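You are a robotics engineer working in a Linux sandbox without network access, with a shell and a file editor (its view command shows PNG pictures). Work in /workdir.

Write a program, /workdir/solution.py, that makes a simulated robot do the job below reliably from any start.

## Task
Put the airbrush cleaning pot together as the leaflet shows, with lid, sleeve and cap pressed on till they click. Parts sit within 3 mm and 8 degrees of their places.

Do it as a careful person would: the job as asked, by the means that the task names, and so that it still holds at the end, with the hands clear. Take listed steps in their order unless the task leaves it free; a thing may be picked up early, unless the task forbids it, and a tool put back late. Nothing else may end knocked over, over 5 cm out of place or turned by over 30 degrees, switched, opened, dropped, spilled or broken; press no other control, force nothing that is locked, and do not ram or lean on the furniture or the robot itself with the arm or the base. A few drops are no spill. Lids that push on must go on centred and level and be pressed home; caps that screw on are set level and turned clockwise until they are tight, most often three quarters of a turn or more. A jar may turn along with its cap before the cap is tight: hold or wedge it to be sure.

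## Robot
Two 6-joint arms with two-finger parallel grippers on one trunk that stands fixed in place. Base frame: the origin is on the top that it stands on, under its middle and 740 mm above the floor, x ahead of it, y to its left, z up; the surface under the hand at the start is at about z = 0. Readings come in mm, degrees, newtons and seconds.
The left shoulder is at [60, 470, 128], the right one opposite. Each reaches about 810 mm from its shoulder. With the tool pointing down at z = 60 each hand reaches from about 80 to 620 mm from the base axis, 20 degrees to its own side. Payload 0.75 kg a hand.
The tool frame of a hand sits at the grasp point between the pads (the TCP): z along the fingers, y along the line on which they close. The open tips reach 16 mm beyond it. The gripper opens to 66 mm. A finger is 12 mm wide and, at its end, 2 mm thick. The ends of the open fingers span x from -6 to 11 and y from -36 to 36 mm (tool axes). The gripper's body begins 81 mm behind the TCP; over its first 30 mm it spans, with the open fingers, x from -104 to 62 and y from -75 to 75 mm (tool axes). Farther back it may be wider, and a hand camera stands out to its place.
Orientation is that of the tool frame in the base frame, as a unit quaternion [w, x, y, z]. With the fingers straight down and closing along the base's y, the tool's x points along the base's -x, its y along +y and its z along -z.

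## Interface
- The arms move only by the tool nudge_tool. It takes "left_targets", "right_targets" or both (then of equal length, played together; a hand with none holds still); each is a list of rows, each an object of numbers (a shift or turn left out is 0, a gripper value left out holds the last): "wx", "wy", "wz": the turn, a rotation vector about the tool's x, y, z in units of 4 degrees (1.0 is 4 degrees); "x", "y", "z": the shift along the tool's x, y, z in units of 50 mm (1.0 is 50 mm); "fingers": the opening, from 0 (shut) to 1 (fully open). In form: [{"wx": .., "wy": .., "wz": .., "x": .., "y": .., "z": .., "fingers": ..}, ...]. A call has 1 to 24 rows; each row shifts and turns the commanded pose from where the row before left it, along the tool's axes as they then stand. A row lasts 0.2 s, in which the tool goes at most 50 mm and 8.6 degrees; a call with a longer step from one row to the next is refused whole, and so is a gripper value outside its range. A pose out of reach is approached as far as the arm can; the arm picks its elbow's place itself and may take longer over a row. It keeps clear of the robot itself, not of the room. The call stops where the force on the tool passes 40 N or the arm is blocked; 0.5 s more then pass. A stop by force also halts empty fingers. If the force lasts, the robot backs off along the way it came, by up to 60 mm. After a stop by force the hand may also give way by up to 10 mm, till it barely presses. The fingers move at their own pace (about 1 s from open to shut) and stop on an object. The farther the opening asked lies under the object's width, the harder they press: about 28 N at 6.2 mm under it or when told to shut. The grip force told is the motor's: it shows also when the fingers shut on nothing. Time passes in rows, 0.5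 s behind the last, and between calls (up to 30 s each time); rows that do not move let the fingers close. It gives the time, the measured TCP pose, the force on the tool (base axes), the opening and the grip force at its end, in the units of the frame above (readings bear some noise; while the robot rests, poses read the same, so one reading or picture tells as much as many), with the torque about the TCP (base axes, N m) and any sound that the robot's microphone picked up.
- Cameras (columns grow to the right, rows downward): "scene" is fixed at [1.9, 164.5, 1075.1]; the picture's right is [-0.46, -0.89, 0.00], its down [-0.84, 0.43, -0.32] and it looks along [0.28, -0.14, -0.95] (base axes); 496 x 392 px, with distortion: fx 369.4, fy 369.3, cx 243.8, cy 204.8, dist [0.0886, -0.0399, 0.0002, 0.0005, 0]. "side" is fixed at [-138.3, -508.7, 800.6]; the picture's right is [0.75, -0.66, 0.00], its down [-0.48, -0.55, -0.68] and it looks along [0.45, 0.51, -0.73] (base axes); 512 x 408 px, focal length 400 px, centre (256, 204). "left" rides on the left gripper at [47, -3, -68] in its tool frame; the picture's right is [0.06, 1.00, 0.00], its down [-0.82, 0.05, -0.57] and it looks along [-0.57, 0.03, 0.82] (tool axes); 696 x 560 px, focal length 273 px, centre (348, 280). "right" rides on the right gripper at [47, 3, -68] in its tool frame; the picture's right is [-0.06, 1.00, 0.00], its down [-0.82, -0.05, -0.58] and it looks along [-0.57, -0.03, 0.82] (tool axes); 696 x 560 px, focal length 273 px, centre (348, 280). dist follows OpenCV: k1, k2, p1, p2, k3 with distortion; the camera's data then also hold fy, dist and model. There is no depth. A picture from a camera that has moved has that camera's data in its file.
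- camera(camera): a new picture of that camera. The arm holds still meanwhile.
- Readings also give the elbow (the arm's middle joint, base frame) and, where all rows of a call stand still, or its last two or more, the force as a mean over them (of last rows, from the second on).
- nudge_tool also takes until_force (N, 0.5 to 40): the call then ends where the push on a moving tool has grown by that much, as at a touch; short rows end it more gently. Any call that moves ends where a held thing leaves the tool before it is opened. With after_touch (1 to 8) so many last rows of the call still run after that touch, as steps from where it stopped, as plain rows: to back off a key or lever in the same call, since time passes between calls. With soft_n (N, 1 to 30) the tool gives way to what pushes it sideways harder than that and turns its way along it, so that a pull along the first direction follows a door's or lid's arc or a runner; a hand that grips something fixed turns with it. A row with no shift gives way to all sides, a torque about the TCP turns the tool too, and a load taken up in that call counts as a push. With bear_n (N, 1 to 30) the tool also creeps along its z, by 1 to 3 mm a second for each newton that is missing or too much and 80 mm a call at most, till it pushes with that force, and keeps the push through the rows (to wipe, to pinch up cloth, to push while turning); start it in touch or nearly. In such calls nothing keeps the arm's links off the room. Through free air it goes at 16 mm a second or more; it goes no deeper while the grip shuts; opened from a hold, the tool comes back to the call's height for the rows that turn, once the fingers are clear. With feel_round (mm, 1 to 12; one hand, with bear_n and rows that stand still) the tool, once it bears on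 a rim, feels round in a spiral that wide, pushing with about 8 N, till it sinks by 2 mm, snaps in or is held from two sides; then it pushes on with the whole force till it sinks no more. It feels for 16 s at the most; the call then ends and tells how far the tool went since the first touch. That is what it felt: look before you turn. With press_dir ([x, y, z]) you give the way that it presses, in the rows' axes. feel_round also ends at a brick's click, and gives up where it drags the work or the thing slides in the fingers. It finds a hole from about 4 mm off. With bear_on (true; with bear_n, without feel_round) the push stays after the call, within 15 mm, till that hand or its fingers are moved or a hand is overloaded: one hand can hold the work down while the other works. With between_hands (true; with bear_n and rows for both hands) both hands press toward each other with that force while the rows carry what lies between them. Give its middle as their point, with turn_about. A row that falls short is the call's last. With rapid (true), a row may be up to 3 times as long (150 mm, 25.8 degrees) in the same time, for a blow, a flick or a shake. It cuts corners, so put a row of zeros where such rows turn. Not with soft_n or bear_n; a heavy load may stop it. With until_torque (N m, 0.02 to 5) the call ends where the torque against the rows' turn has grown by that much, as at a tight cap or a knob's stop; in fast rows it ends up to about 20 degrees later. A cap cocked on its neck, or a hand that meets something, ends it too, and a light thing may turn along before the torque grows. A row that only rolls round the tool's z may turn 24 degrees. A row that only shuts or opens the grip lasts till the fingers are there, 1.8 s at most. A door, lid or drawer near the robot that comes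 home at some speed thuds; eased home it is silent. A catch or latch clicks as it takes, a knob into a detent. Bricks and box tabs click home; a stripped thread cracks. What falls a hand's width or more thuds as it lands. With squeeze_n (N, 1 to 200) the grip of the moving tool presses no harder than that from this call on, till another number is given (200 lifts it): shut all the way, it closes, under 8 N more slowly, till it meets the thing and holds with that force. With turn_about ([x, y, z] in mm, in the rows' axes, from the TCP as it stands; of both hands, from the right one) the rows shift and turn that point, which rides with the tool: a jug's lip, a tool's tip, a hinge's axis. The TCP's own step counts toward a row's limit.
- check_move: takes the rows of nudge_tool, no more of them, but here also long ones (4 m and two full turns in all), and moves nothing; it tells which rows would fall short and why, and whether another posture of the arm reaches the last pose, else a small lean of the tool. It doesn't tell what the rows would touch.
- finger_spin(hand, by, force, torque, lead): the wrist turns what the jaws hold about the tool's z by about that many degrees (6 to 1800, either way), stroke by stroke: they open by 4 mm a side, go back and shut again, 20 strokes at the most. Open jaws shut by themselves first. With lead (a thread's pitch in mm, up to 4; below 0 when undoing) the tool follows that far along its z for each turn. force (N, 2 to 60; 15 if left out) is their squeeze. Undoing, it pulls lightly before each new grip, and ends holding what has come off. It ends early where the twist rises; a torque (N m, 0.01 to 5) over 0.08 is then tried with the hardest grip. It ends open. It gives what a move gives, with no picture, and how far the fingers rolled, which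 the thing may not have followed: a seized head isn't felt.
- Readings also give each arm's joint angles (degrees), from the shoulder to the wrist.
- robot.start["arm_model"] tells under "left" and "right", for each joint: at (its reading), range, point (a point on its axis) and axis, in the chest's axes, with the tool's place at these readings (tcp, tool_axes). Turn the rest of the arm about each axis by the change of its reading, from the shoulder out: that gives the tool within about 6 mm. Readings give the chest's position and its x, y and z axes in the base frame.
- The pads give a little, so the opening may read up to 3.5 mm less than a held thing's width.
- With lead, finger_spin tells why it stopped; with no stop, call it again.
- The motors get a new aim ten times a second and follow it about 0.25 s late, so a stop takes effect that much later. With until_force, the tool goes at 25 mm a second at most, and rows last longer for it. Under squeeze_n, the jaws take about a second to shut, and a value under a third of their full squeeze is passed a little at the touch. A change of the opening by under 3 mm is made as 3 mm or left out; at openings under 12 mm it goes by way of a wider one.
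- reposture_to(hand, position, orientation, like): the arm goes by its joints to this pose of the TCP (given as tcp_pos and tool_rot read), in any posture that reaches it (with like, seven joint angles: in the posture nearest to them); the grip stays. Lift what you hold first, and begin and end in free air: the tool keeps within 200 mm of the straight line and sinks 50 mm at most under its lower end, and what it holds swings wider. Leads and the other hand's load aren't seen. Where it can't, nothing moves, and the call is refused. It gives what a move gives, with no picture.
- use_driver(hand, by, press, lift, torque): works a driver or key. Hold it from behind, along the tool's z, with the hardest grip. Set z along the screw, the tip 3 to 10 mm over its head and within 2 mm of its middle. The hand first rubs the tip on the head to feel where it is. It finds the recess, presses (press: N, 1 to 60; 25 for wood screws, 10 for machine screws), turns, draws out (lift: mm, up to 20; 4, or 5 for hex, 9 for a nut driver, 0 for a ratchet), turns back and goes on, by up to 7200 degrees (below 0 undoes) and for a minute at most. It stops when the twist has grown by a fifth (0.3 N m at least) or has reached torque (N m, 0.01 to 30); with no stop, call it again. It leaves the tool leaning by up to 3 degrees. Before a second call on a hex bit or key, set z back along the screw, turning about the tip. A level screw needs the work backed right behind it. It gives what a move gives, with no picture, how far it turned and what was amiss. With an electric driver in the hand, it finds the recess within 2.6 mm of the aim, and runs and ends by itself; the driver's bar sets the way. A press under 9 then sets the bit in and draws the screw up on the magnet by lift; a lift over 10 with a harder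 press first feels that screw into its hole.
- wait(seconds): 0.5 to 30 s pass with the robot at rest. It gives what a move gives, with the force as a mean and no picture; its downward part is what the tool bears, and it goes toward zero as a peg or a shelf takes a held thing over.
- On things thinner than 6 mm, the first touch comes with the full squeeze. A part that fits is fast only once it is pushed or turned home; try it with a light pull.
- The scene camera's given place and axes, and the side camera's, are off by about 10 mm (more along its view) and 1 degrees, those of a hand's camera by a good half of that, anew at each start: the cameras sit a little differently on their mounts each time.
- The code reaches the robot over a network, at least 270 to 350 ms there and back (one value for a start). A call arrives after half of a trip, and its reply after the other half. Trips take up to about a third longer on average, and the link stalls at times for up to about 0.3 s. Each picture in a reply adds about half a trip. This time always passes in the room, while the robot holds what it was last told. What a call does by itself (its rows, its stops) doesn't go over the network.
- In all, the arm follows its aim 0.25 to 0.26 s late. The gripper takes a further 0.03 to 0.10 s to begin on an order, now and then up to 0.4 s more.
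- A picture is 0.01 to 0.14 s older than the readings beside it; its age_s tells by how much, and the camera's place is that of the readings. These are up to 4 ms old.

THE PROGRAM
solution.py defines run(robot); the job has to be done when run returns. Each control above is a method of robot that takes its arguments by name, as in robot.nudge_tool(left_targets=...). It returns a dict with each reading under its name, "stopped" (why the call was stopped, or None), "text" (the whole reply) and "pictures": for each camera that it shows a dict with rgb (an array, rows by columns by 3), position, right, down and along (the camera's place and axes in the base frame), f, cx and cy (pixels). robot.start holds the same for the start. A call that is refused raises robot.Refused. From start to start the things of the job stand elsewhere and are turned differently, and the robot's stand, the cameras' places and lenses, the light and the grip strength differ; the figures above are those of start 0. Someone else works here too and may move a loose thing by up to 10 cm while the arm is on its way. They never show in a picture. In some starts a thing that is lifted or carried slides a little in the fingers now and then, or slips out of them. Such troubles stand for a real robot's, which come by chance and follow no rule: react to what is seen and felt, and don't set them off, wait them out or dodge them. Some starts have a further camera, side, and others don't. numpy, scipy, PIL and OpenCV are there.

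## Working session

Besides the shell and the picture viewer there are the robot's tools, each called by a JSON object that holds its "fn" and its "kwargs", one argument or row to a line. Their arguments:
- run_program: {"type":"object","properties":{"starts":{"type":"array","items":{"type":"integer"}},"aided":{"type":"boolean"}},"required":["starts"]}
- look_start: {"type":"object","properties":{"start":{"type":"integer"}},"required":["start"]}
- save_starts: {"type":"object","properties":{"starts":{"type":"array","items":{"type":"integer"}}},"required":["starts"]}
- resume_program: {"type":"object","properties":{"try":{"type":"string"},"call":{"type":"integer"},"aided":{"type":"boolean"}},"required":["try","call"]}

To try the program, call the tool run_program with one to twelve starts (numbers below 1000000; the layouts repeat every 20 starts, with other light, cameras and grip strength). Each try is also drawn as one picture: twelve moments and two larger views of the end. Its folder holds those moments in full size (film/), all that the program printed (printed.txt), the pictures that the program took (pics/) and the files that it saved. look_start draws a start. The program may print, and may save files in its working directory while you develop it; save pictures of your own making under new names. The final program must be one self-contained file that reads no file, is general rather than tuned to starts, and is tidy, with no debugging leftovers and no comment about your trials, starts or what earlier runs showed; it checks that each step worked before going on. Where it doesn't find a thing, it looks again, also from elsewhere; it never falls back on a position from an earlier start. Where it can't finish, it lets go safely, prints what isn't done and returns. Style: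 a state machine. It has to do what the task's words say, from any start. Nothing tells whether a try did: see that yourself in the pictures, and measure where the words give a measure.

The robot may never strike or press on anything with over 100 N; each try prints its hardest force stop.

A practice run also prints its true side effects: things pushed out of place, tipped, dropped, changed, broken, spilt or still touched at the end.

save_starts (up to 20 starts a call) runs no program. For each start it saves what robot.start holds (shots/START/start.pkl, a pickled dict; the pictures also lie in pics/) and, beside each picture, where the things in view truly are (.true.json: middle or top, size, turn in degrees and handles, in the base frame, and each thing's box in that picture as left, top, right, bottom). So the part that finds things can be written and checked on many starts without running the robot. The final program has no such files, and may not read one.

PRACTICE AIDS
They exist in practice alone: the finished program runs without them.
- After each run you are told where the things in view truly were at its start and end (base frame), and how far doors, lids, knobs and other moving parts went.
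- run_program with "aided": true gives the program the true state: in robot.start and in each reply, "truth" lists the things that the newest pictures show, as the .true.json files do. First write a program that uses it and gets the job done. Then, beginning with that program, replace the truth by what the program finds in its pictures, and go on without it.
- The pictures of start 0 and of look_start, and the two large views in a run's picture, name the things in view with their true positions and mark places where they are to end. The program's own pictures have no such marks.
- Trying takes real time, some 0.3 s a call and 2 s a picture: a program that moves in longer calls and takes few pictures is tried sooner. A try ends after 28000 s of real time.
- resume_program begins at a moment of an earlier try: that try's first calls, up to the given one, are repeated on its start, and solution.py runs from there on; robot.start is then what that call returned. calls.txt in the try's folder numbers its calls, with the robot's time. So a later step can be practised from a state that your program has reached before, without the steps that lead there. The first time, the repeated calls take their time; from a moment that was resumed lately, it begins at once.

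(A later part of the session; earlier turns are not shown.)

```bash
cd /workdir && cat src/h_planning.py
```

```text
# ---------------------------------------------------------------------------- planning

def hand_points(rig, opening):
    """Points on the hand in tool axes, and the room that each one needs round it."""
    cuts = finger_cuts(opening)
    fingers = np.concatenate([np.linspace(cuts[:, index], cuts[:, index + 1], count, endpoint=False)
                              for index, count in enumerate((7, 2, 2, 2))])
    fingers = np.concatenate([fingers, (fingers[..., :2, :] + fingers[..., 2:, :]) / 2], -2).reshape(-1, 3)
    camera = rig.mount()[:3, 3]
    boxes = [((-30, 20, 4), (-76, 76, 11), (-100, -74, 2)),
             ((-112, -30, 5), (-25, 25, 4), (-138, -92, 2)),
             ((camera[0] - 9, camera[0] + 9, 2), (camera[1] - 9, camera[1] + 9, 2), (camera[2] - 16, camera[2] + 2, 2)),
             ((20, 62, 3), (-12, 12, 2), (-111, -84, 2)),
             ((-35, 35, 2), (-30, 30, 2), (-225, -115, 5))]
    points = np.vstack([fingers] + [list(itertools.product(*(np.linspace(*span) for span in box))) for box in boxes])
    return points, 1.2 + 0.055 * (FINGERTIPS[2] - points[:, 2])


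def leeway(chain, joints):
    """How far postures are from a joint's end, from a stretched elbow and from a straight wrist."""
    return np.minimum(joints - chain.low, chain.high - joints).min(-1), joints[..., 2] - chain.crook, joints[..., 4]


def strain(chain, joints):
    """How awkward postures are."""
    margin, bend, wrist = leeway(chain, joints)
    cost = (np.maximum(60 - bend, 0) / 18) ** 2 + (np.maximum(36 - wrist, 0) / 11) ** 2
    cost += (np.maximum(25 - margin, 0) / 12) ** 2 + (joints[..., 3] / 90) ** 2 + (joints[..., 5] / 200) ** 2
    return np.where((margin > 6) & (bend > 22) & (wrist > 14) & (np.abs(joints[..., 3]) < 135), cost, np.inf)


class Room:
    """All that the arms have to keep clear of."""

    MARGIN, HALF_WIDTH = 18.0, 600.0
    PEG, PEG_PLACE = Round([(6, 0), (6, 11)]), np.array([-69, -130, 0])

    def __init__(self, board, arms):
        self.board, self.arms, self.places = board, arms, {}

    def other(self, arm):
        return self.arms[1 - self.arms.index(arm)]

    def others(self, *without):
        """The opaque parts, with their poses."""
        return [(part, place) for part, place in self.places.items() if part not in without + (JAR,)]

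    def move_pot(self, lid, joined):
        """Gives the lid a new pose, and takes along what is joined to it."""
        change = lid @ inverse(self.places[LID])
        for part in {JAR, *joined}:
            self.places[part] = change @ self.places[part]
        self.places[LID] = lid

    def distance(self, points, arm, without=()):
        """About how far points are from the top, the walls, the leaflet, the trunk, the parts and the other arm."""
        distance = np.min([points[:, 2] - BOARD_Z * (self.board.beyond(points) < 10),
                           self.PEG.distance(apply(inverse(self.board.frame), points) - self.PEG_PLACE),
                           self.board.before_leaflet(points), self.HALF_WIDTH - np.abs(points[:, 1]),
                           np.hypot(points[:, 0], points[:, 1]) - 55], 0)
        for part, place in self.places.items():
            if part not in without:
                near = np.abs(points - apply(place, part.middle)).max(1) < part.radius + part.height / 2 + 40
                distance[near] = np.minimum(distance[near], part.distance(apply(inverse(place), points[near])))
        other = self.other(arm)
        if other in without:
            return distance
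        elbow, wrist, tool = other.chain.links(other.joints)
        balls = [(apply(tool, EZ * -15), 55), (apply(tool, np.array([-15, 0, -100])), 115)]
        for centre, radius in balls + [(centre, 65) for centre in np.linspace(wrist, elbow, 4)]:
            distance = np.minimum(distance, size(points - centre) - radius)
        return distance

    def clearance(self, arm, joints, opening, without=(), load=None):
        """The room to spare in each of these postures; load is a part with its pose in the hand."""
        points, room = hand_points(arm.rig, opening)
        if load:
            carried = apply(load[1], load[0].skin[::3])
            points, room = np.vstack([points, carried]), np.r_[room, np.full(len(carried), 6.0)]
        elbow, wrist, _ = arm.chain.links(joints, arm.rig.values[:13])
        points = np.concatenate([apply(arm.rig.tool(joints), points), np.linspace(wrist, elbow, 6, axis=1),
                                 arm.chain.corner(joints)[:, None]], 1)
        distance = self.distance(points.reshape(-1, 3), arm, without).reshape(points.shape[:2])
        return (distance - np.r_[room, np.full(6, 50), 25]).min(1)

    def costs(self, arm, tools, opening, without=()):
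        """How ill each pose suits the arm; infinite if it is out of reach or touches something."""
        joints = arm.rig.joints(tools)
        costs = strain(arm.chain, joints)
        corners = apply(tools, hand_points(arm.rig, opening)[0][::9])
        costs[corners[..., 2].min(-1) < 1] = np.inf
        for offset in (inverse(tool) @ tools for tool in arm.shunned):
            costs += 3 * (size(offset[:, :3, 3]) < 60) * (size(turn_of(offset[:, :3, :3])) < 25)
        open_ = np.isfinite(costs)
        if open_.any():
            spare = self.clearance(arm, joints[open_], opening, without)
            costs[open_] += np.where(spare > 0, 1.5 / (1 + spare), np.inf)
        return costs

    def route(self, arm, target, load=None):
        """Joint readings that lead to a pose: straight if the way is free, else up, across in a bow, and down."""
        rig, start = arm.rig, arm.tool
        best, best_spare = None, -np.inf
        bows = np.array([(0, 0, 0), (50, 0, 0), (0, 70 * arm.way, 0), (0, 0, 50), (100, 0, 0), (-50, 0, 0), (0, 0, 100)])
        for bow, rise in itertools.product(bows, (-np.inf, -40, 0, 25, 50, 80, 120)):
            level = max(start[2, 3], target[2, 3]) + rise
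            up, down = (self.upward(rig, end, level) for end in (start, target))
            across = self.level_way(rig, up[-1], down[-1], bow)
            rising, crossing, sinking = (self.clearance(arm, leg, arm.opening, load=load) for leg in (up, across, down))
            wanted = np.full(len(across), self.MARGIN)
            for end, spare in ((start, rising[0]), (target, sinking[0])):
                away = np.array([np.dot(gap(tool, end), (1, 2)) for tool in rig.tool(across)])
                wanted = np.minimum(wanted, min(spare, self.MARGIN) + 0.15 * away)
            ease = self.ease(rig, across)
            spare = min((crossing - wanted).min(), 2 * (ease.min() - min(ease[0], ease[-1], 0)),
                        *(leg.min() - min(leg[0], 2) for leg in (rising, sinking)))
            if spare > best_spare:
                best, best_spare = [*up[4::4], *across[::4], *down[::-4]], spare
            if spare > -1:
                break
        if best_spare < -12:
            raise Trouble(f"the {arm.side} arm has no free way")
        return [joints for joints, before in zip(best, [arm.joints] * 2 + best) if np.abs(joints - before).max() > 0.01]

    @staticmethod
    def ease(rig, joints):
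        """Above zero for postures that the arm can pass through."""
        return np.min(np.transpose(leeway(rig.chain, joints)) - (4, 14, 8), -1)

    def upward(self, rig, tool, level):
        """Nine postures that lift the tool to a level, or as far toward it as the arm goes."""
        for rise in np.linspace(max(level - tool[2, 3], 0), 0, 7):
            joints = rig.joints(shifted(tool, np.linspace(0, EZ * rise, 9)))
            if self.ease(rig, joints).min() > 0:
                break
        return joints

    @staticmethod
    def level_way(rig, first, last, bow):
        """Postures from one to another, by the joints, but with this bow in place of the sag that they give."""
        tools = rig.tool(np.linspace(first, last, 9))
        length = sum(max(np.array(gap(*pair)) / (33, 6.4)) for pair in zip(tools, tools[1:])) + size(bow) / 33
        shares = np.linspace(0, 1, 4 * int(length + 1) + 1)[:, None]
        joints = first + shares * (last - first)
        tools = rig.tool(joints)
        sag = np.maximum(np.linspace(tools[0, 2, 3], tools[-1, 2, 3], len(joints)) - tools[:, 2, 3], 0)
        joints[:, :3] = rig.joints(shifted(tools, sag[:, None] * EZ + np.sin(np.pi * shares) * bow))[:, :3]
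        return joints

    def viewpoint(self, arms, point, distance, lean=0.0, unlike=(), through=()):
        """An arm and a pose from which its camera shows a point well, from another side than the given views."""
        azimuths, leans = np.meshgrid(np.arange(0, 360, 15), np.arange(-30, 60, 10))
        aimed = pose(point, hand_axes(azimuths.ravel(), leans.ravel()))
        options = []
        for arm, farther in itertools.product(arms, (0, 40, 90, 150)):
            tools = aimed @ pose((-8, 0, 68 - distance - farther))
            eyes = (tools @ arm.rig.mount())[:, :3, 3]
            costs = self.costs(arm, tools, OPEN + 24) + ((leans.ravel() - lean) / 20) ** 2 + farther / 30
            costs += np.abs(arm.rig.joints(tools) - arm.joints).max(1) / 150
            for view in unlike:
                costs += 5 * (unit(eyes - point) @ unit(view.camera[:3, 3] - point)) ** 2
            lines = np.linspace(point, eyes, 25, axis=1)[:, 4:]
            other = self.other(arm)
            for part, place in [*self.places.items(), (Hand(other.opening), other.tool)]:
                costs += 6 * (part.distance(apply(inverse(place), lines)).min(1) < 4) * (part not in through)
            options.append((costs.min(), arm, tools[costs.argmin()]))
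        cost, arm, tool = min(options, key=lambda option: option[0])
        if np.isinf(cost):
            raise Trouble("no arm can look there")
        return arm, tool

    def free_spots(self, part):
        """Up to three places on the board, well apart, with the most room round them for a part."""
        spots = apply(self.board.frame, level_grid((0, 0), self.board.HALF - part.radius - 25, 15, 0).reshape(-1, 3))
        taken = [(apply(self.board.frame, self.PEG_PLACE), 6)]
        taken += [(apply(place, other.middle), max(other.radius, other.height / 2))
                  for other, place in self.places.items() if other is not part]
        room = np.min([size((spots - middle)[:, :2]) - radius for middle, radius in taken], 0).clip(0, 110)
        worth = np.where(room > part.radius + 25, room - size(spots[:, :2] - (290, 0)) / 6, -np.inf)
        chosen = []
        while len(chosen) < 3 and np.isfinite(worth.max()):
            chosen.append(spots[worth.argmax()])
            worth[size(spots - chosen[-1]) < 130] = -np.inf
        return chosen

    def press_pose(self, part, top, opening):
        """An arm, a pose in which it presses on a point of a part, and the point of its tool that does so."""
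        azimuths = heading(self.places[part][:3, 0]) + np.arange(0, 360, 180 if part is REST else 10)
        azimuths, leans = (grid.ravel() for grid in np.meshgrid(azimuths, (0, 8, -8, 15, -15, 22, -22, 30)))
        tips = FINGERTIPS + 4 * np.sign(leans)[:, None] * EX
        tools = pose(top, hand_axes(azimuths, leans)) @ pose(-tips)
        options = []
        for arm in self.arms:
            costs = self.costs(arm, tools, opening, (part, JAR, LID, *self.arms))
            costs += self.costs(arm, shifted(tools, EZ * 35), OPEN, self.arms)
            costs += (leans / 10) ** 2 + np.abs(arm.rig.joints(tools) - arm.joints).max(1) / 100
            options.append((costs.min(), arm, tools[costs.argmin()], tips[costs.argmin()]))
        cost, *choice = min(options, key=lambda option: option[0])
        if np.isinf(cost):
            raise Trouble(f"no arm can press on the {part.name}")
        return choice


@dataclass
class Handling:
    """How a part is held, and how it goes into its seat."""

    base: Part          # what it is fitted to
    seat: tuple         # where it comes to sit, in the base's axes
    entry: float        # how far above that it meets the seat's rim
    clear: float        # from how far above that on it is free of everything
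    grip: float         # the height on its axis at which the fingers take it
    width: float        # its width there
    opening: float      # the fingers' opening on the way to it and from it
    squeeze: float      # the force of the grip, N
    stops: tuple        # the tilts at which it may be laid down on the way
    press: tuple        # the height at which it is pressed home, and the fingers' opening for that
    soft: bool = False  # whether the grip flattens it
    clicks: bool = False

    def grasp(self, azimuth, lean, depth):
        """The tool's pose in the part's axes, with the fingertips that far past the axis."""
        return pose(EZ * self.grip, hand_axes(azimuth, lean)) @ pose(np.multiply.outer(depth, EZ) - FINGERTIPS)


STEPS = {LID: Handling(JAR, (0, 0, 80), 10, 10, 20.2, 30.8, 44, 28, (0,), (LID_TOP, 0), clicks=True),
         SLEEVE: Handling(LID, (HOLE_X, 0, LID_TOP - 9), 9, 9, 18, 18.8, 32, 16, (90,), (27, 12), True, True),
         REST: Handling(LID, (SOCKET_X, 0, LID_TOP), 14, 14, 26, 11.4, 28, 28, (90,), (71.5, 19)),
         FELT: Handling(LID, (0, 0, LID_TOP), 11, 11, 18, 24.2, 34, 10, (0, 90), (20, 8), soft=True),
         CAP: Handling(LID, (0, 0, LID_TOP), 11, 20, 14, 38.7, 51, 24, (0, 90), (24, 0), clicks=True)}


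class Plan:
    """The arm that takes a part from one pose to another, with its grasp and the tool's pose at the goal."""

    LEANS = np.array([0, 10, 20, 28, 35, 42, 48, 54, 60, 66, -12, -25, -50, -58, 78, 90, 105, 120, 135, 150])
    DEPTHS = np.array([5, 2.5, 0.5, -1.5])

    def __init__(self, room, part, place, goals, extra=0.0):
        """Goals are poses of the part that would all do, each at its extra cost.

        A round part's axes are spun so that the fingers close along its y.
        """
        step, self.cost, self.origin, self.aside = STEPS[part], np.inf, place, False
        azimuths = np.arange(0, 360, 180 if part is REST else 10)
        for arm, (index, lean) in itertools.product(room.arms, enumerate(self.LEANS)):
            for depth in self.DEPTHS:
                grasps = step.grasp(azimuths, lean, depth)
                picks = place @ grasps
                costs = (picks[:, 2, 1] / 0.12) ** 2 + (lean / 28) ** 2 + (5 - depth) / 3
                costs += (lean < 0) * (12 if part is REST else 2)
                costs[(picks[:, 2, 2] > -0.6) | (costs > self.cost)] = np.inf
                useful = np.flatnonzero(np.isfinite(costs))
                if not len(useful):
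                    break
                costs = costs[useful] + room.costs(arm, picks[useful], step.opening, room.arms)
                before = self.cost
                for grasp, cost in self.choices(part, grasps[useful], costs):
                    total = cost + extra + np.max([room.costs(arm, goals @ grasp, opening, (part, *room.arms))
                                                   for opening in (step.width + 1, step.opening)], 0)
                    if total.min() < self.cost:
                        self.cost, self.arm, self.grasp, self.goal = total.min(), arm, grasp, goals[total.argmin()]
                if self.cost < before:
                    break
        if np.isfinite(self.cost) and not part.symmetry:
            spin = pose(axes=about(2, heading(self.grasp[:3, 1]) - 90))
            self.origin, self.goal, self.grasp = place @ spin, self.goal @ spin, inverse(spin) @ self.grasp

    @staticmethod
    def choices(part, grasps, costs):
        """The grasps worth trying at the goal: for a round part one is as good there as another."""
        order = np.argsort(costs)[:12 if part.symmetry else 1]
        return [(grasps[index], costs[index]) for index in order if np.isfinite(costs[index])]

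    def turn_back(self):
        """Gives the goal up, and makes the place that the part was taken from its goal."""
        self.arm.shunned.append(self.goal @ self.grasp)
        self.goal, self.aside = self.origin, True


def make_plan(room, part, seats):
    """A plan that takes the part to its seat or, if no grasp does, to a place on the board from which one does."""
    origin = room.places[part]
    plan = Plan(room, part, origin, seats)
    if plan.cost < 16:
        return plan
    stops, onward = [], []
    for spot, tilt in itertools.product(room.free_spots(part), STEPS[part].stops):
        for yaw in range(0, 360, 30) if tilt or part.symmetry else [0]:
            room.places[part] = stop = part.lying(spot, yaw, tilt)
            cost = Plan(room, part, stop, seats).cost
            if np.isfinite(cost):
                spins = [0] if part.symmetry else np.arange(0, 360, 10)
                stops += list(stop @ pose(axes=about(2, spins)))
                onward += [cost + 4] * len(spins)
    room.places[part] = origin
    if stops:
        relay = Plan(room, part, origin, np.array(stops), np.array(onward))
        relay.aside = True
        plan = relay if relay.cost < plan.cost + 4 else plan
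    if np.isinf(plan.cost):
        raise Trouble(f"no grasp takes the {part.name} to its place")
    return plan
```

```bash
cd /workdir && cat src/a_geometry.py src/b_chain.py src/e_arm.py
```

```text
"""Puts the airbrush cleaning pot together: lid, inlet sleeve, rest, felt filter, cap.

Lengths are in mm and angles in degrees.  A pose is a 4 x 4 matrix in the base frame.
"""
import itertools
from dataclasses import dataclass
from functools import cached_property

import cv2
import numpy as np
from scipy.spatial.transform import Rotation

SIDES = ("left", "right")
EX, EY, EZ = np.eye(3)


# ---------------------------------------------------------------------------- geometry

def turn(vector):
    """Rotation matrix (or matrices) of a rotation vector."""
    return Rotation.from_rotvec(np.radians(vector)).as_matrix()


def turn_of(matrix):
    """Rotation vector (or vectors) of a rotation matrix."""
    return np.degrees(Rotation.from_matrix(matrix).as_rotvec())


def about(axis, angle):
    """Rotation matrix (or matrices) about axis number 0, 1 or 2."""
    angle = np.radians(angle)
    i, j = (axis + 1) % 3, (axis + 2) % 3
    matrix = np.zeros(np.shape(angle) + (3, 3))
    matrix[..., axis, axis] = 1
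    matrix[..., i, i] = matrix[..., j, j] = np.cos(angle)
    matrix[..., j, i] = np.sin(angle)
    matrix[..., i, j] = -np.sin(angle)
    return matrix


def pose(position=(0, 0, 0), axes=np.eye(3)):
    shape = np.broadcast_shapes(np.shape(position)[:-1], np.shape(axes)[:-2])
    matrix = np.zeros(shape + (4, 4))
    matrix[..., :3, :3], matrix[..., :3, 3], matrix[..., 3, 3] = axes, position, 1
    return matrix


def inverse(frame):
    axes = np.swapaxes(frame[..., :3, :3], -1, -2)
    return pose(-(axes @ frame[..., :3, 3:])[..., 0], axes)


def apply(frame, points):
    """Points (n x 3, or one) given in the frame's axes, in the axes that the frame is given in."""
    if frame.ndim > 2:
        return points @ np.swapaxes(frame[..., :3, :3], -1, -2) + frame[..., None, :3, 3]
    return points @ frame[:3, :3].T + frame[:3, 3]


def shifted(frame, shift):
    return pose(frame[..., :3, 3] + shift, frame[..., :3, :3])


def between(first, second, share):
    """The pose that lies the given share of the way from one pose to another."""
    step = turn_of(first[:3, :3].T @ second[:3, :3])
    share = np.asarray(share, float)[..., None]
    return pose(first[:3, 3] + share * (second[:3, 3] - first[:3, 3]), first[:3, :3] @ turn(share * step))


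def gap(first, second):
    """Distance and angle from one pose to another."""
    return size(second[:3, 3] - first[:3, 3]), size(turn_of(first[:3, :3].T @ second[:3, :3]))


def size(vector):
    return np.linalg.norm(vector, axis=-1)


def unit(vector):
    return vector / (size(vector)[..., None] + 1e-12)


def heading(vector):
    return np.degrees(np.arctan2(vector[..., 1], vector[..., 0]))


def wrapped(angle):
    return (angle + 180) % 360 - 180


def angle_between(first, second):
    return np.degrees(np.arccos(np.clip(np.sum(unit(first) * unit(second), -1), -1, 1)))


def hand_axes(azimuth, lean=0.0):
    """Tool axes with the fingers down and the camera facing the azimuth; leaning lowers the camera."""
    return about(2, azimuth) @ about(1, 180 - np.asarray(lean, float))


# ---------------------------------------------------------------------------- kinematics

class Chain:
    """One arm's kinematics, as its motors read them or, given a fit, as they truly are.

    A fit holds six joint offsets, the foot's shift (3) and tilt (2) and two link length errors.
    """

    JOINTS = [0, 1, 3, 4, 5, 6]
    NO_FIT = np.zeros(13)

    def __init__(self, start, side):
        model = start["arm_model"][side]
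        chest = pose(start["chest position"], np.array(start["chest axes"]).T)
        points = apply(chest, np.array(model["point"]))[self.JOINTS]
        way = np.sign(model["axis"][0][2])
        self.signs = np.array([way, 1, 1, way, 1, way])
        self.low, self.high = np.sort(np.array(model["range"])[self.JOINTS] * self.signs[:, None]).T
        self.shoulder = points[1]
        upper = points[2] - points[1]
        self.upper, self.fore = size(upper), size(points[4] - points[2])
        self.hand = size(apply(chest, np.array(model["tcp"])) - points[4])
        at = np.array(model["at"])[self.JOINTS] * self.signs
        upper = (about(2, at[0]) @ about(1, at[1])).T @ upper
        self.crook = np.degrees(np.arctan2(upper[0], upper[2]))

    def foot(self, fit):
        return pose(self.shoulder + fit[6:9], about(0, fit[9]) @ about(1, fit[10]))

    def links(self, joints, fit=NO_FIT):
        """Elbow, wrist and tool pose at these joint readings."""
        q = np.moveaxis(joints + fit[:6], -1, 0)
        foot = self.foot(fit)
        waist = foot[:3, :3] @ about(2, q[0])
        elbow = foot[:3, 3] + (waist @ about(1, q[1] + self.crook))[..., 2] * (self.upper + fit[11])
        fore = waist @ about(1, q[1] + q[2])
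        wrist = elbow + fore[..., 2] * (self.fore + fit[12])
        axes = fore @ about(2, q[3]) @ about(1, q[4]) @ about(2, q[5])
        return elbow, wrist, pose(wrist + axes[..., 2] * self.hand, axes)

    def corner(self, joints):
        """The bend of the upper arm, which swings out backward when the hand comes near the shoulder."""
        upward = (about(2, joints[..., 0]) @ about(1, joints[..., 1]))[..., 2]
        return self.shoulder + upward * self.upper * np.cos(np.radians(self.crook))

    def tool(self, joints, fit=NO_FIT):
        return self.links(joints, fit)[2]

    def joints(self, tool, fit=NO_FIT):
        """Joint readings at which the tool has this pose; out of reach, the elbow comes out straight."""
        tool = inverse(self.foot(fit)) @ tool
        wrist = tool[..., :3, 3] - tool[..., :3, 2] * self.hand
        upper, fore = self.upper + fit[11], self.fore + fit[12]
        bend = np.arccos(np.clip((size(wrist) ** 2 - upper ** 2 - fore ** 2) / (2 * upper * fore), -1, 1))
        rise = np.arctan2(size(wrist[..., :2]), wrist[..., 2])
        rise -= np.arctan2(fore * np.sin(bend), upper + fore * np.cos(bend))
        q = [heading(wrist), np.degrees(rise) - self.crook, np.degrees(bend) + self.crook]
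        m = np.swapaxes(about(2, q[0]) @ about(1, q[1] + q[2]), -1, -2) @ tool[..., :3, :3]
        q += [heading(m[..., :2, 2]), np.degrees(np.arccos(np.clip(m[..., 2, 2], -1, 1))),
              np.degrees(np.arctan2(m[..., 2, 1], -m[..., 2, 0]))]
        return np.stack(q, -1) - fit[:6]

    def jacobian(self, joints, point=np.zeros(3)):
        """Shift of a point of the tool and turn of the tool for each degree of each joint (6 x 6)."""
        tools = self.tool(joints + np.vstack([np.zeros(6), np.eye(6) * 0.01]))
        places = apply(tools, np.array([point], float))[:, 0]
        return np.hstack([places[1:] - places[0], turn_of(tools[1:, :3, :3] @ tools[0, :3, :3].T)]).T / 0.01


def read_pose(reply, side):
    w, x, y, z = reply[side + "_tool_rot"]
    return pose(reply[side + "_tcp_pos"], Rotation.from_quat([x, y, z, w]).as_matrix())


def camera_pose(picture):
    axes = np.array([picture["right"], picture["down"], picture["along"]]).T
    return pose(picture["position"], Rotation.from_matrix(axes).as_matrix())


def rows_along(poses):
    """Rows for nudge_tool that lead from the first pose through the others."""
    rows = []
    for step in inverse(poses[:-1]) @ poses[1:]:
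        values = np.r_[step[:3, 3] / 50, turn_of(step[:3, :3]) / 4]
        rows.append(dict(zip(("x", "y", "z", "wx", "wy", "wz"), map(float, values))))
    return rows


# ---------------------------------------------------------------------------- moving the arms

class Trouble(Exception):
    """A step has not worked."""


class Link:
    """The robot, with its latest readings and a count of the clicks that it has heard."""

    def __init__(self, robot):
        self.robot, self.reply, self.clicks = robot, robot.start, 0

    def call(self, control, **arguments):
        try:
            reply = getattr(self.robot, control)(**arguments)
        except self.robot.Refused as refusal:
            raise Trouble(f"{control} was refused: {refusal}") from refusal
        called(control, arguments, reply)  # DEV
        if "time" in reply:
            self.reply = reply
        heard = " ".join(line for line in reply["text"].splitlines() if line.startswith("heard"))
        self.clicks += "snap" in heard or "click" in heard
        return reply

    def picture(self, camera):
        return self.call("camera", camera=camera)["pictures"][camera]


class Arm:
    """Moves one arm to true poses, making up for the droop and the friction of its joints."""

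    FRICTION = np.array([0.19, 0.92, 0.42, 0.14, 0.21, 0.21])
    STIFFNESS = np.radians([140, 230, 270, 64, 130, 15]) * 1000
    DROOP = np.array([0.0, 1.3, 0.7, 0.0, 0.0, 0.0]) / 500

    def __init__(self, link, side):
        self.link, self.side, self.way = link, side, 1 if side == "left" else -1
        self.rig = Rig(link.reply, side)
        self.chain = self.rig.chain
        self.play = np.zeros(6)
        self.aim = self.joints - self.droop(self.joints)
        self.shunned = []  # poses that have led to trouble

    @property
    def joints(self):
        return self.chain.joints(read_pose(self.link.reply, self.side))

    @property
    def tool(self):
        return self.rig.tool(self.joints)

    @property
    def camera(self):
        return self.rig.camera(self.joints)

    @property
    def opening(self):
        return self.link.reply[self.side + "_grip_width"]

    @property
    def force(self):
        return np.array(self.link.reply[self.side + "_wrist_force"])

    def droop(self, joints):
        elbow, _, tool = self.chain.links(joints)
        lever = size(tool[:2, 3] - self.chain.shoulder[:2])
        return self.DROOP * (0, lever, lever - (elbow - self.chain.shoulder) @ about(2, joints[0])[:, 0], 0, 0, 0)

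    def look(self):
        return View(self.link.picture(self.side), self.rig, self.opening)

    def send(self, aims, pace=1.0, pause=0):
        """Leads the command through these joint angles."""
        path = [self.aim]
        for aim in aims:
            probes = self.chain.tool(np.linspace(path[-1], aim, 9))
            steps = np.array([gap(*pair) for pair in zip(probes, probes[1:])]).max(0) * 8
            path += list(np.linspace(path[-1], aim, 1 + max(1, int(np.ceil(max(steps / (36, 7)) / pace))))[1:])
        path += path[-1:] * pause
        rows = rows_along(self.chain.tool(np.array(path)))
        for first in range(0, len(rows), 24):
            reply = self.link.call("nudge_tool", **{self.side + "_targets": rows[first:first + 24]})
            if reply["stopped"]:
                self.shunned.append(self.rig.tool(path[-1]))
                self.play = np.zeros(6)
                self.aim = self.joints - self.droop(self.joints)
                raise Trouble(f"the {self.side} arm was stopped: {reply['stopped']}")
        self.aim = path[-1]

    def follow(self, path, pace=1.0, pause=1):
        """Moves in free air through these joint readings."""
        aims, last, play = [], self.joints, self.play
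        for joints in path:
            way = np.clip((joints - last) / 0.06, -1, 1)
            play = play + np.abs(way) * (np.sign(way) * self.FRICTION - play)
            aims.append(joints - self.droop(joints) + play)
            step, last = joints - last, joints
        self.send(aims, pace, pause)
        wound = np.clip(self.aim + self.droop(self.joints) - self.joints, -self.FRICTION, self.FRICTION)
        self.play = np.where(np.abs(step) > 1.0, np.sign(step) * self.FRICTION, wound)
        self.aim = self.joints - self.droop(self.joints) + self.play

    def line(self, target, pace=1.0, pause=1):
        """Moves the tool straight to a pose."""
        start = self.tool
        count = 1 + int(max(np.array(gap(start, target)) / (15, 6)))
        self.follow(self.rig.joints(between(start, target, np.arange(1, count + 1) / count)), pace, pause)

    def settle(self, target, point=FINGERTIPS, within=(0.5, 0.5, 1.0), tries=8):
        """Corrects until a point of the tool is where it would be at the target pose.  Returns the miss."""
        for left in range(tries, -1, -1):
            tool = self.tool
            miss = apply(target, point) - apply(tool, point)
            twist = turn_of(target[:3, :3] @ tool[:3, :3].T)
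            if not left or size(miss / within) < 1 and size(twist) < 1.0:
                return miss
            slopes = self.chain.jacobian(self.joints, point)
            if size(twist) > 0.8:
                step = np.linalg.solve(slopes, np.r_[miss, twist])
            else:
                step = np.r_[np.linalg.solve(slopes[:3, :3], miss), 0, 0, 0]
            self.follow([self.joints + step], pause=0)

    def lower(self, target, point, rim):
        """Lets a point of the tool sink, plumb and in small steps, to where it is at the target pose.

        It lingers above the height of a rim until it is well centred, and ends early where it is held up.
        """
        goal, lag = apply(target, point), 0.0
        sinking = np.linalg.solve(self.chain.jacobian(self.joints, point), np.r_[-EZ, 0, 0, 0])
        winding = 0.7 * self.FRICTION * np.clip(sinking / 0.06, -1, 1)
        self.send([self.aim + np.where(self.play * winding < winding ** 2, winding - self.play, 0)], 0.3)
        miss = goal - apply(self.tool, point)
        DEVS["trace"] = [np.r_[-miss, 0, 0]]  # DEV
        for _ in range(90):
            height = -miss[2]
            if height < 0.3 or lag > (4 if height < rim + 1.5 else 12):
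                break
            step = 0.1 if rim + 0.6 < height < rim + 3 and size(miss[:2]) > 0.45 else 1.0
            twist = turn_of(target[:3, :3] @ self.tool[:3, :3].T)
            wish = np.r_[0.4 * miss[:2], -step, 0.2 * twist]
            self.send([self.aim + np.linalg.solve(self.chain.jacobian(self.joints, point), wish)])
            miss = goal - apply(self.tool, point)
            lag = 0.0 if -miss[2] < rim + 1.5 <= height else max(0.0, lag + step - height - miss[2])
            DEVS["trace"].append(np.r_[-miss, step, lag])  # DEV
        devdump(dict(trace=DEVS["trace"], rim=rim, joints=self.joints), "t%d.pkl" % DEVS["n"])  # DEV
        self.play = self.aim + self.droop(self.joints) - self.joints

    def relax(self):
        """Unwinds the joints, which creep on for as long as they strain against their friction."""
        self.play = np.zeros(6)
        self.send([self.joints - self.droop(self.joints)], 0.4)

    def fingers(self, opening, squeeze=200):
        self.link.call("nudge_tool", **{self.side + "_targets": [{"fingers": min(opening / OPEN, 1)}]}, squeeze_n=squeeze)

    def push(self, point, forces, enough):
        """Pushes a point of the tool straight down, ever harder until it is enough, and eases off again.

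        Each joint is wound up by as much as it gives under its share of the force, so the hand does not slide.
        """
        joints = self.joints
        slack = joints - self.droop(joints)
        winding = -np.degrees(self.chain.jacobian(joints, point)[2]) / self.STIFFNESS
        for force in forces:
            self.send([slack + force * winding], 0.2, pause=2)
            log("     push", force, self.force, self.joints - joints, self.link.clicks)  # DEV
            if enough() or size(self.force) > 35:
                break
        self.relax()
```

```bash
cd /workdir && cat src/c_camera.py src/d_calibration.py
```

```text
# ---------------------------------------------------------------------------- hand cameras

BOARD_Z = 12.0
OPEN = 66.0
FINGERTIPS = np.array([2.5, 0.0, 15.8])
# One finger in tool axes, y counted from its pad: three edges of its outline, and convex pieces that cover it.
FINGER_EDGES = [((13.9, 14.06, -12.57), (7.85, 1.17, 17.29), 14, 0.0, 0.92),
                ((5.14, -0.03, 15.8), (-1.68, -0.08, 15.72), 8, 0.2, 0.8),
                ((-1.68, -0.08, 15.72), (-17.47, 4.36, -27.6), 24, 0.05, 1.0)]
FINGER_CUTS = [(15.9, -1.8, 7.0, -0.1, 1.6), (-12.6, -12.2, 14.2, 2.6, 14.4), (-30.0, -18.8, 19.5, 4.4, 20.0),
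               (-48.0, -26.0, 28.0, 5.5, 25.0), (-74.0, -27.0, 22.0, 5.5, 27.0)]


def finger_cuts(opening):
    """Corners of the fingers' cross-sections: finger x section x corner x 3."""
    return np.array([[[(x, way * (opening / 2 + y), z) for x in (x0, x1) for y in (y0, y1)]
                      for z, x0, x1, y0, y1 in FINGER_CUTS] for way in (-1, 1)])


def finger_distance(points, opening):
    """About how far points, in tool axes, lie outside the fingers."""
    x, y, z = points[..., 0], np.abs(points[..., 1]) - opening / 2, points[..., 2]
    heights, *limits = np.array(FINGER_CUTS[::-1]).T
    x0, x1, y0, y1 = (np.interp(z, heights, limit) for limit in limits)
    return np.max([x0 - x, x - x1, y0 - y, y - y1, z - heights[-1]], 0)


def sample(image, pixels):
    """The image's values at pixel places of any shape."""
    count = pixels.size // 2
    flat = np.zeros((count // 512 + 1, 512, 2), np.float32)
    flat.reshape(-1, 2)[:count] = pixels.reshape(-1, 2)
    values = cv2.remap(image, flat, None, cv2.INTER_LINEAR, borderMode=cv2.BORDER_REPLICATE)
    return values.reshape((-1,) + image.shape[2:])[:count].reshape(pixels.shape[:-1] + image.shape[2:])


def blur(image, width):
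    return cv2.GaussianBlur(image, (0, 0), width)


class Lens:
    def __init__(self, picture):
        self.focal = np.array([picture["f"], picture.get("fy", picture["f"])])
        self.centre = np.array([picture["cx"], picture["cy"]]) - 0.5
        self.matrix = np.array([[self.focal[0], 0, self.centre[0]], [0, self.focal[1], self.centre[1]], [0, 0, 1]])
        self.distortion = np.asarray(picture.get("dist", np.zeros(5)), float)

    def pixels(self, points):
        """Pixels of points given in the camera's axes."""
        flat = points[..., :2] / np.maximum(points[..., 2:], 2.0)
        if self.distortion.any():
            square = np.minimum(np.sum(flat ** 2, -1, keepdims=True), 1.5)
            flat = flat * (1 + self.distortion[0] * square + self.distortion[1] * square ** 2)
        return flat * self.focal + self.centre

    def rays(self, pixels):
        flat = (pixels - self.centre) / self.focal
        if self.distortion.any():
            flat = cv2.undistortPoints(pixels.reshape(-1, 1, 2).astype(float), self.matrix, self.distortion)
        return np.concatenate([flat.reshape(pixels.shape), np.ones(pixels.shape[:-1] + (1,))], -1)


class Rig:
    """What is known of one arm and its camera: the chain's fit (13), the hand's shift (3), the camera's turn (3)."""

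    SPREAD = np.array([1.2, 1.0, 1.0, 2.5, 2.0, 2.0, 1.5, 1.5, 1.5, 0.4, 0.4, 0.6, 0.6] + [0.6] * 3 + [0.25] * 3)

    def __init__(self, start, side):
        self.side = side
        self.chain = Chain(start, side)
        self.told_mount = inverse(read_pose(start, side)) @ camera_pose(start["pictures"][side])
        self.finger_mount = self.told_mount
        self.values = np.zeros(len(self.SPREAD))
        self.wood = np.log(np.array([206, 168, 114], np.float32))

    def tool(self, joints, values=None):
        """The tool's true pose at these joint readings."""
        values = self.values if values is None else values
        return self.chain.tool(joints, values[:13]) @ pose(values[13:16])

    def joints(self, tool):
        """The joint readings at which the tool truly has this pose."""
        return self.chain.joints(tool @ pose(-self.values[13:16]), self.values[:13])

    def mount(self, values=None):
        """The camera's pose in the tool's axes."""
        values = self.values if values is None else values
        return pose(FINGERTIPS, turn(values[16:])) @ pose(-FINGERTIPS) @ self.finger_mount

    def camera(self, joints, values=None):
        return self.tool(joints, values) @ self.mount(values)

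    def fit_readings(self, readings, pictures):
        """Finds where the pictures' data put the camera on the hand; a single reading is too noisy for that."""
        mounts = inverse(np.array(readings)) @ np.array([camera_pose(picture) for picture in pictures])
        self.told_mount = pose(mounts[:, :3, 3].mean(0), Rotation.from_matrix(mounts[:, :3, :3]).mean().as_matrix())

    def fit_fingers(self, views):
        """Finds the camera's true place on the hand from the outline of the open fingers."""
        lens = views[0].lens
        grey = blur(np.mean([view.rgb.mean(2) for view in views], 0).astype(np.float32), 0.8)
        points, tangents = [], []
        for way, (first, last, count, low, high) in itertools.product((-1, 1), FINGER_EDGES):
            first, last = ((np.array(end) + EY * OPEN / 2) * (1, way, 1) for end in (first, last))
            points += list(first + np.linspace(low, high, count)[:, None] * (last - first))
            tangents += [way * (last - first)] * count
        points, tangents = np.array(points), unit(np.array(tangents))

        def mount_at(change):
            return pose(self.told_mount[:3, 3] + change[:3], turn(change[3:]) @ self.told_mount[:3, :3])

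        def outline(change):
            return outline_pixels(lens, inverse(mount_at(change)), points, tangents)

        normals = outline(np.zeros(6))[1]
        shifts = np.array(list(itertools.product(np.arange(-21, 22, 1.5), repeat=3)))
        pixels = lens.pixels(apply(inverse(self.told_mount), points - shifts[:, None]))
        shade = np.log(grey + 15)
        contrast = np.clip(sample(shade, pixels + 3 * normals) - sample(shade, pixels - 3 * normals), -0.5, 0.7)
        change = np.r_[shifts[contrast.mean(1).argmax()], 0, 0, 0]
        hold = 0.3 / np.array([8, 8, 8, 0.5, 0.5, 0.5])
        for reach in (8, 5, 3, 2, 2):
            pixels, normals = outline(change)
            steps = np.arange(-reach - 0.75, reach + 0.8, 0.25)
            profile = sample(grey, pixels[:, None] + steps[:, None] * normals[:, None])
            offsets, strength = peak(profile[:, 6:] - profile[:, :-6], steps[3:-3])
            slopes = np.array([np.sum((outline(change + step)[0] - pixels) * normals, 1) / 0.01
                               for step in np.eye(6) * 0.01]).T
            change = change + robust_step(slopes, offsets, strength > 8, reach / 5, hold, -change)
        self.finger_mount = mount_at(change)
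        return np.median(np.abs(offsets)) < 0.5


def outline_pixels(lens, frame, points, tangents):
    """Pixels of an outline's points, and its normals there; frame leads into the camera's axes."""
    pixels = lens.pixels(apply(frame, points))
    along = unit(lens.pixels(apply(frame, points + 0.01 * tangents)) - pixels)
    return pixels, along[:, ::-1] * (-1, 1)


def peak(scores, steps):
    """Place and height of each row's highest peak."""
    best = scores.max(1)
    near = np.abs(steps - steps[scores.argmax(1), None]) < 1.8
    weights = np.clip(scores - 0.6 * best[:, None], 0, None) * near + 1e-9
    return (weights * steps).sum(1) / weights.sum(1), best


def robust_step(slopes, misses, weights, scale, hold, pull):
    """The least-squares step that discounts outliers; hold ties each unknown to its entry of pull."""
    step = np.zeros(slopes.shape[1])
    for softness in (4, 2, 1, 1):
        trust = weights / (1 + ((misses - slopes @ step) / (scale * softness)) ** 2)
        normal = slopes.T @ (slopes * trust[:, None]) + np.diag(hold ** 2)
        step = np.linalg.solve(normal, slopes.T @ (misses * trust) + hold ** 2 * pull)
    return step


class View:
    """A picture, and where the camera truly was when it took it."""

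    def __init__(self, picture, rig=None, opening=OPEN):
        self.rig, self.opening = rig, opening
        self.rgb = picture["rgb"]
        self.lens = Lens(picture)
        self.told = camera_pose(picture)
        self.joints = rig.chain.joints(self.told @ inverse(rig.told_mount)) if rig else None
        self.jitter, self.screens = np.zeros(6), []

    @property
    def camera(self):
        if not self.rig:
            return self.told
        camera = self.rig.camera(self.joints)
        return pose(camera[:3, 3] + self.jitter[:3], turn(self.jitter[3:]) @ camera[:3, :3])

    @property
    def tool(self):
        return self.camera @ inverse(self.rig.mount())

    def correct(self, change):
        """Moves the camera, and with it all that the picture shows."""
        camera, unjittered = change @ self.camera, self.rig.camera(self.joints)
        self.jitter = np.r_[camera[:3, 3] - unjittered[:3, 3], turn_of(camera[:3, :3] @ unjittered[:3, :3].T)]

    def pixels(self, points):
        return self.lens.pixels(apply(inverse(self.camera), points))

    def on_level(self, pixels, height=BOARD_Z):
        """Where the pixels' rays meet a level plane."""
        camera = self.camera
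        rays = self.lens.rays(pixels) @ camera[:3, :3].T
        return camera[:3, 3] + rays * (height - camera[2, 3]) / np.minimum(rays[..., 2:], -0.05)

    def clear(self, margin=3):
        """Mask of the pixels that the hand's own fingers leave free."""
        mask = np.ones(self.rgb.shape[:2], np.uint8)
        if self.rig:
            for cuts in self.lens.pixels(apply(inverse(self.rig.mount()), finger_cuts(self.opening))):
                for piece in zip(cuts[:-1], cuts[1:]):
                    cv2.fillConvexPoly(mask, cv2.convexHull(np.round(np.vstack(piece)).astype(np.int32)), 0)
        return cv2.erode(mask, np.ones((2 * margin + 1,) * 2, np.uint8), borderValue=0)

    def shows(self, points, others=()):
        """Which points lie in the picture, hidden neither by the fingers nor by a (shape, pose) of others or screens."""
        camera = self.camera
        local = apply(inverse(camera), points)
        pixels = self.lens.pixels(local)
        shown = (local[:, 2] > 15) & (pixels > 5).all(1) & (pixels < np.array(self.rgb.shape[1::-1]) - 6).all(1)
        steps = np.minimum(np.arange(10, 112, 2.5), size(local)[:, None] - 2)
        rays = apply(self.rig.mount(), (unit(local)[:, None] * steps[..., None]).reshape(-1, 3))
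        shown &= finger_distance(rays, self.opening).reshape(steps.shape).min(1) > 1.0
        rays = points[:, None] + np.arange(1.5, 110, 2.5)[:, None] * unit(camera[:3, 3] - points)[:, None]
        for part, place in [*others, *self.screens]:
            shown &= part.distance(apply(inverse(place), rays)).min(1) > 0.4
        return shown

    @cached_property
    def tones(self):
        """Each pixel's redness, blueness and lightness, compared with the board's."""
        shades = np.log(blur(self.rgb.astype(np.float32), 0.7) + 8)
        wood = self.wood() > 0
        if wood.sum() > 4000:
            self.rig.wood = np.median(shades[wood][::7], 0)
        return (shades - self.rig.wood) @ np.array([[1, 0, 0], [-1, -1, 1], [0, 1, 0]], np.float32)

    def wood(self):
        """Mask of the pixels that show the board, with its paint specks."""
        red, green, blue = np.moveaxis(blur(self.rgb.astype(np.float32), 1.5) + 4, -1, 0)
        other = (blue > 0.73 * red) | (red < 90) | (green < 0.55 * red)
        _, labels, stats, _ = cv2.connectedComponentsWithStats(other.astype(np.uint8))
        speck = (stats[:, cv2.CC_STAT_AREA] < 500)[labels] & (green > 75)
        return cv2.erode((~other | speck).astype(np.uint8) & self.clear(), np.ones((7, 7), np.uint8))


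# ---------------------------------------------------------------------------- calibration on the board's grain

class Grain:
    """The board's fine texture in one view, as it would look from straight above."""

    def __init__(self, view, middle, scale, half):
        self.view, self.scale, self.half = view, scale, half
        self.corner = middle[:2] - (190, 380)
        shape = (int(380 / scale), int(760 / scale))
        camera = view.camera
        plane = np.c_[EX * scale, EY * scale, np.r_[self.corner, BOARD_Z] - camera[:3, 3]]
        self.warp = view.lens.matrix @ camera[:3, :3].T @ plane
        shade = np.log(blur(view.rgb.astype(np.float32), 0.6 * scale) + 10)
        shade = cv2.warpPerspective(shade, self.warp, shape, flags=cv2.INTER_LINEAR | cv2.WARP_INVERSE_MAP)
        mask = cv2.warpPerspective(view.wood(), self.warp, shape, flags=cv2.INTER_NEAREST | cv2.WARP_INVERSE_MAP)
        depth = self.warp[2, 0] * np.arange(shape[0]) + self.warp[2, 1] * np.arange(shape[1])[:, None] + self.warp[2, 2]
        mask = (mask * (depth > 20) * (depth < 380)).astype(np.float32)
        fine, broad = (blur(shade * mask[..., None], width) / (blur(mask, width)[..., None] + 1e-3) for width in (1, 5))
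        self.image = (fine - broad) * mask[..., None]
        self.inner = cv2.erode(mask, np.ones((2 * half + 1,) * 2, np.uint8), borderValue=0) > 0
        detail = sum(cv2.cornerMinEigenVal(channel, half) for channel in cv2.split(self.image)) * self.inner
        tops = (detail == cv2.dilate(detail, np.ones((half + 1,) * 2, np.uint8))) & (detail > 1e-5)
        self.spots = np.argwhere(tops)[np.argsort(-detail[tops])]

    def pixels(self, places):
        return cv2.perspectiveTransform(places[None].astype(float), self.warp)[0]

    def match(self, other, reach, count):
        """Pixels of the same spots of the board in this view and the other one, or None."""
        half, span = self.half, self.half + reach
        padded = cv2.copyMakeBorder(other.image, span, span, span, span, cv2.BORDER_CONSTANT)
        here, there = [], []
        for row, column in self.spots[other.inner[tuple(self.spots.T)]][:count]:
            patch = self.image[row - half:row + half + 1, column - half:column + half + 1]
            scores = cv2.matchTemplate(padded[row:row + 2 * span + 1, column:column + 2 * span + 1], patch,
                                       cv2.TM_CCOEFF_NORMED)
            _, best, _, (u, v) = cv2.minMaxLoc(scores)
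            if best < 0.5 or min(u, v) == 0 or max(u, v) == 2 * reach:
                continue
            s = scores[v - 1:v + 2, u - 1:u + 2]
            mixed = (s[2, 2] + s[0, 0] - s[0, 2] - s[2, 0]) / 4
            curve = np.array([[s[1, 2] + s[1, 0] - 2 * best, mixed], [mixed, s[2, 1] + s[0, 1] - 2 * best]])
            if np.linalg.det(curve) > 1e-6:
                fraction = -np.linalg.solve(curve, [s[1, 2] - s[1, 0], s[2, 1] - s[0, 1]]) / 2
                here.append((column, row))
                there.append(np.array([column + u, row + v]) - reach + np.clip(fraction, -1, 1))
        if len(here) < 10:
            return None
        here, there = np.array(here, float), np.array(there)
        agree = cv2.findHomography(here, there, cv2.RANSAC, 1.5)[1]
        if agree is None or agree.sum() < max(9, 0.3 * len(here)):
            return None
        agree = agree.ravel() > 0
        return self.view, other.view, self.pixels(here[agree]), other.pixels(there[agree])


class Calibration:
    """Fits both arms' joint offsets and camera mounts so that all pictures of the board agree."""

    JITTER = np.array([0.15] * 3 + [0.03] * 3)

    def __init__(self, rigs, middle):
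        self.rigs, self.middle = rigs, middle
        self.grains, self.ties = [], []

    def fit(self, views):
        """Calibrates, coarse and then fine.  True if both arms are well tied in."""
        for scale, half, reach, count in ((1.6, 11, 34, 40), (1.2, 11, 8, 50), (0.7, 13, 5, 90)):
            self.grains = [Grain(view, self.middle, scale, half) for view in views]
            pairs = {tuple(sorted(pair)) for first, grain in enumerate(self.grains)
                     for pair in itertools.product([first], self.partners(grain))}
            ties = [self.grains[first].match(self.grains[second], reach, count) for first, second in sorted(pairs)]
            self.ties = [tie for tie in ties if tie]
            if not self.ties:
                return False
            miss = self.solve(6, scale)
        tied = [view.rig for view in self.views()]
        across = sum(first.rig is not second.rig for first, second, _, _ in self.ties)
        return miss < 0.6 and across >= 2 and all(tied.count(rig) >= 5 for rig in self.rigs)

    def partners(self, grain):
        """Indices of the views that share most of the board with this one, for each arm."""
        chosen = []
        for rig in self.rigs:
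            shared = [(other.inner[tuple(grain.spots.T)].sum(), index) for index, other in enumerate(self.grains)
                      if other.view.rig is rig and other is not grain]
            best = sorted(shared, reverse=True)[:3 if rig is grain.view.rig else 1]
            chosen += [index for count, index in best if count >= 12]
        return chosen

    def views(self):
        return list(dict.fromkeys(view for tie in self.ties for view in tie[:2]))

    def solve(self, rounds, scale):
        views = self.views()
        count, width = len(views), len(Rig.SPREAD)
        spread = np.r_[np.tile(Rig.SPREAD, 2), np.tile(self.JITTER, count)]
        for left in range(rounds, 0, -1):
            normal, pull, miss = self.normal_equations(views, 0.7 * scale * left)
            chain = np.hstack([np.zeros((6 * count, 2 * width)), np.eye(6 * count)])
            for index, rig in enumerate(self.rigs):
                own = [i for i, view in enumerate(views) if view.rig is rig]
                if own:
                    rows = (6 * np.array(own)[:, None] + np.arange(6)).ravel()
                    chain[rows, index * width:(index + 1) * width] = self.slopes(rig, [views[i] for i in own])
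            values = np.concatenate([rig.values for rig in self.rigs] + [view.jitter for view in views])
            values += np.linalg.solve(chain.T @ normal @ chain + np.diag(spread ** -2.0),
                                      chain.T @ pull - values / spread ** 2)
            for rig, own in zip(self.rigs, values[:2 * width].reshape(2, -1)):
                rig.values = own
            for view, own in zip(views, values[2 * width:].reshape(-1, 6)):
                view.jitter = own
        return miss

    @staticmethod
    def slopes(rig, views):
        """How each view's camera shifts and turns with each of the rig's values."""
        joints = np.array([view.joints for view in views])
        now = rig.camera(joints)
        columns = []
        for step in np.eye(len(rig.values)) * 0.01:
            moved = rig.camera(joints, rig.values + step)
            twist = turn_of(moved[:, :3, :3] @ np.swapaxes(now[:, :3, :3], 1, 2))
            columns.append(np.hstack([moved[:, :3, 3] - now[:, :3, 3], twist]).ravel() / 0.01)
        return np.array(columns).T

    def normal_equations(self, views, softness):
        """For the camera poses: a spot seen in one view, carried over the board into another, must meet itself."""
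        cameras = {view: view.camera for view in views}
        normal, pull, misses = np.zeros((6 * len(views),) * 2), np.zeros(6 * len(views)), []
        for first, second, here, there in self.ties:
            rays = first.lens.rays(here) @ cameras[first][:3, :3].T
            out = rays * (BOARD_Z - cameras[first][2, 3]) / rays[:, 2:]
            back = cameras[first][:3, 3] + out - cameras[second][:3, 3]
            local = back @ cameras[second][:3, :3]
            miss = there - second.lens.pixels(local)
            by_local = np.concatenate([np.tile(np.eye(2), (len(here), 1, 1)), -local[:, :2, None] / local[:, 2:, None]], 2)
            by_spot = by_local * (second.lens.focal / local[:, 2:])[..., None] @ cameras[second][:3, :3].T
            by_first = by_spot @ (np.eye(3) - out[:, :, None] * EZ / out[:, 2:, None])
            slopes = np.concatenate([by_first, np.radians(np.cross(out[:, None], by_first)),
                                     -by_spot, np.radians(np.cross(by_spot, back[:, None]))], 2).reshape(-1, 12)
            trust = np.repeat(1 / (softness ** 2 + np.sum(miss ** 2, 1)), 2)
            index = np.r_[np.arange(6) + 6 * views.index(first), np.arange(6) + 6 * views.index(second)]
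            normal[np.ix_(index, index)] += slopes.T @ (slopes * trust[:, None])
            pull[index] += slopes.T @ (miss.ravel() * trust)
            misses.append(size(miss))
        return normal, pull, np.median(np.concatenate(misses))
```

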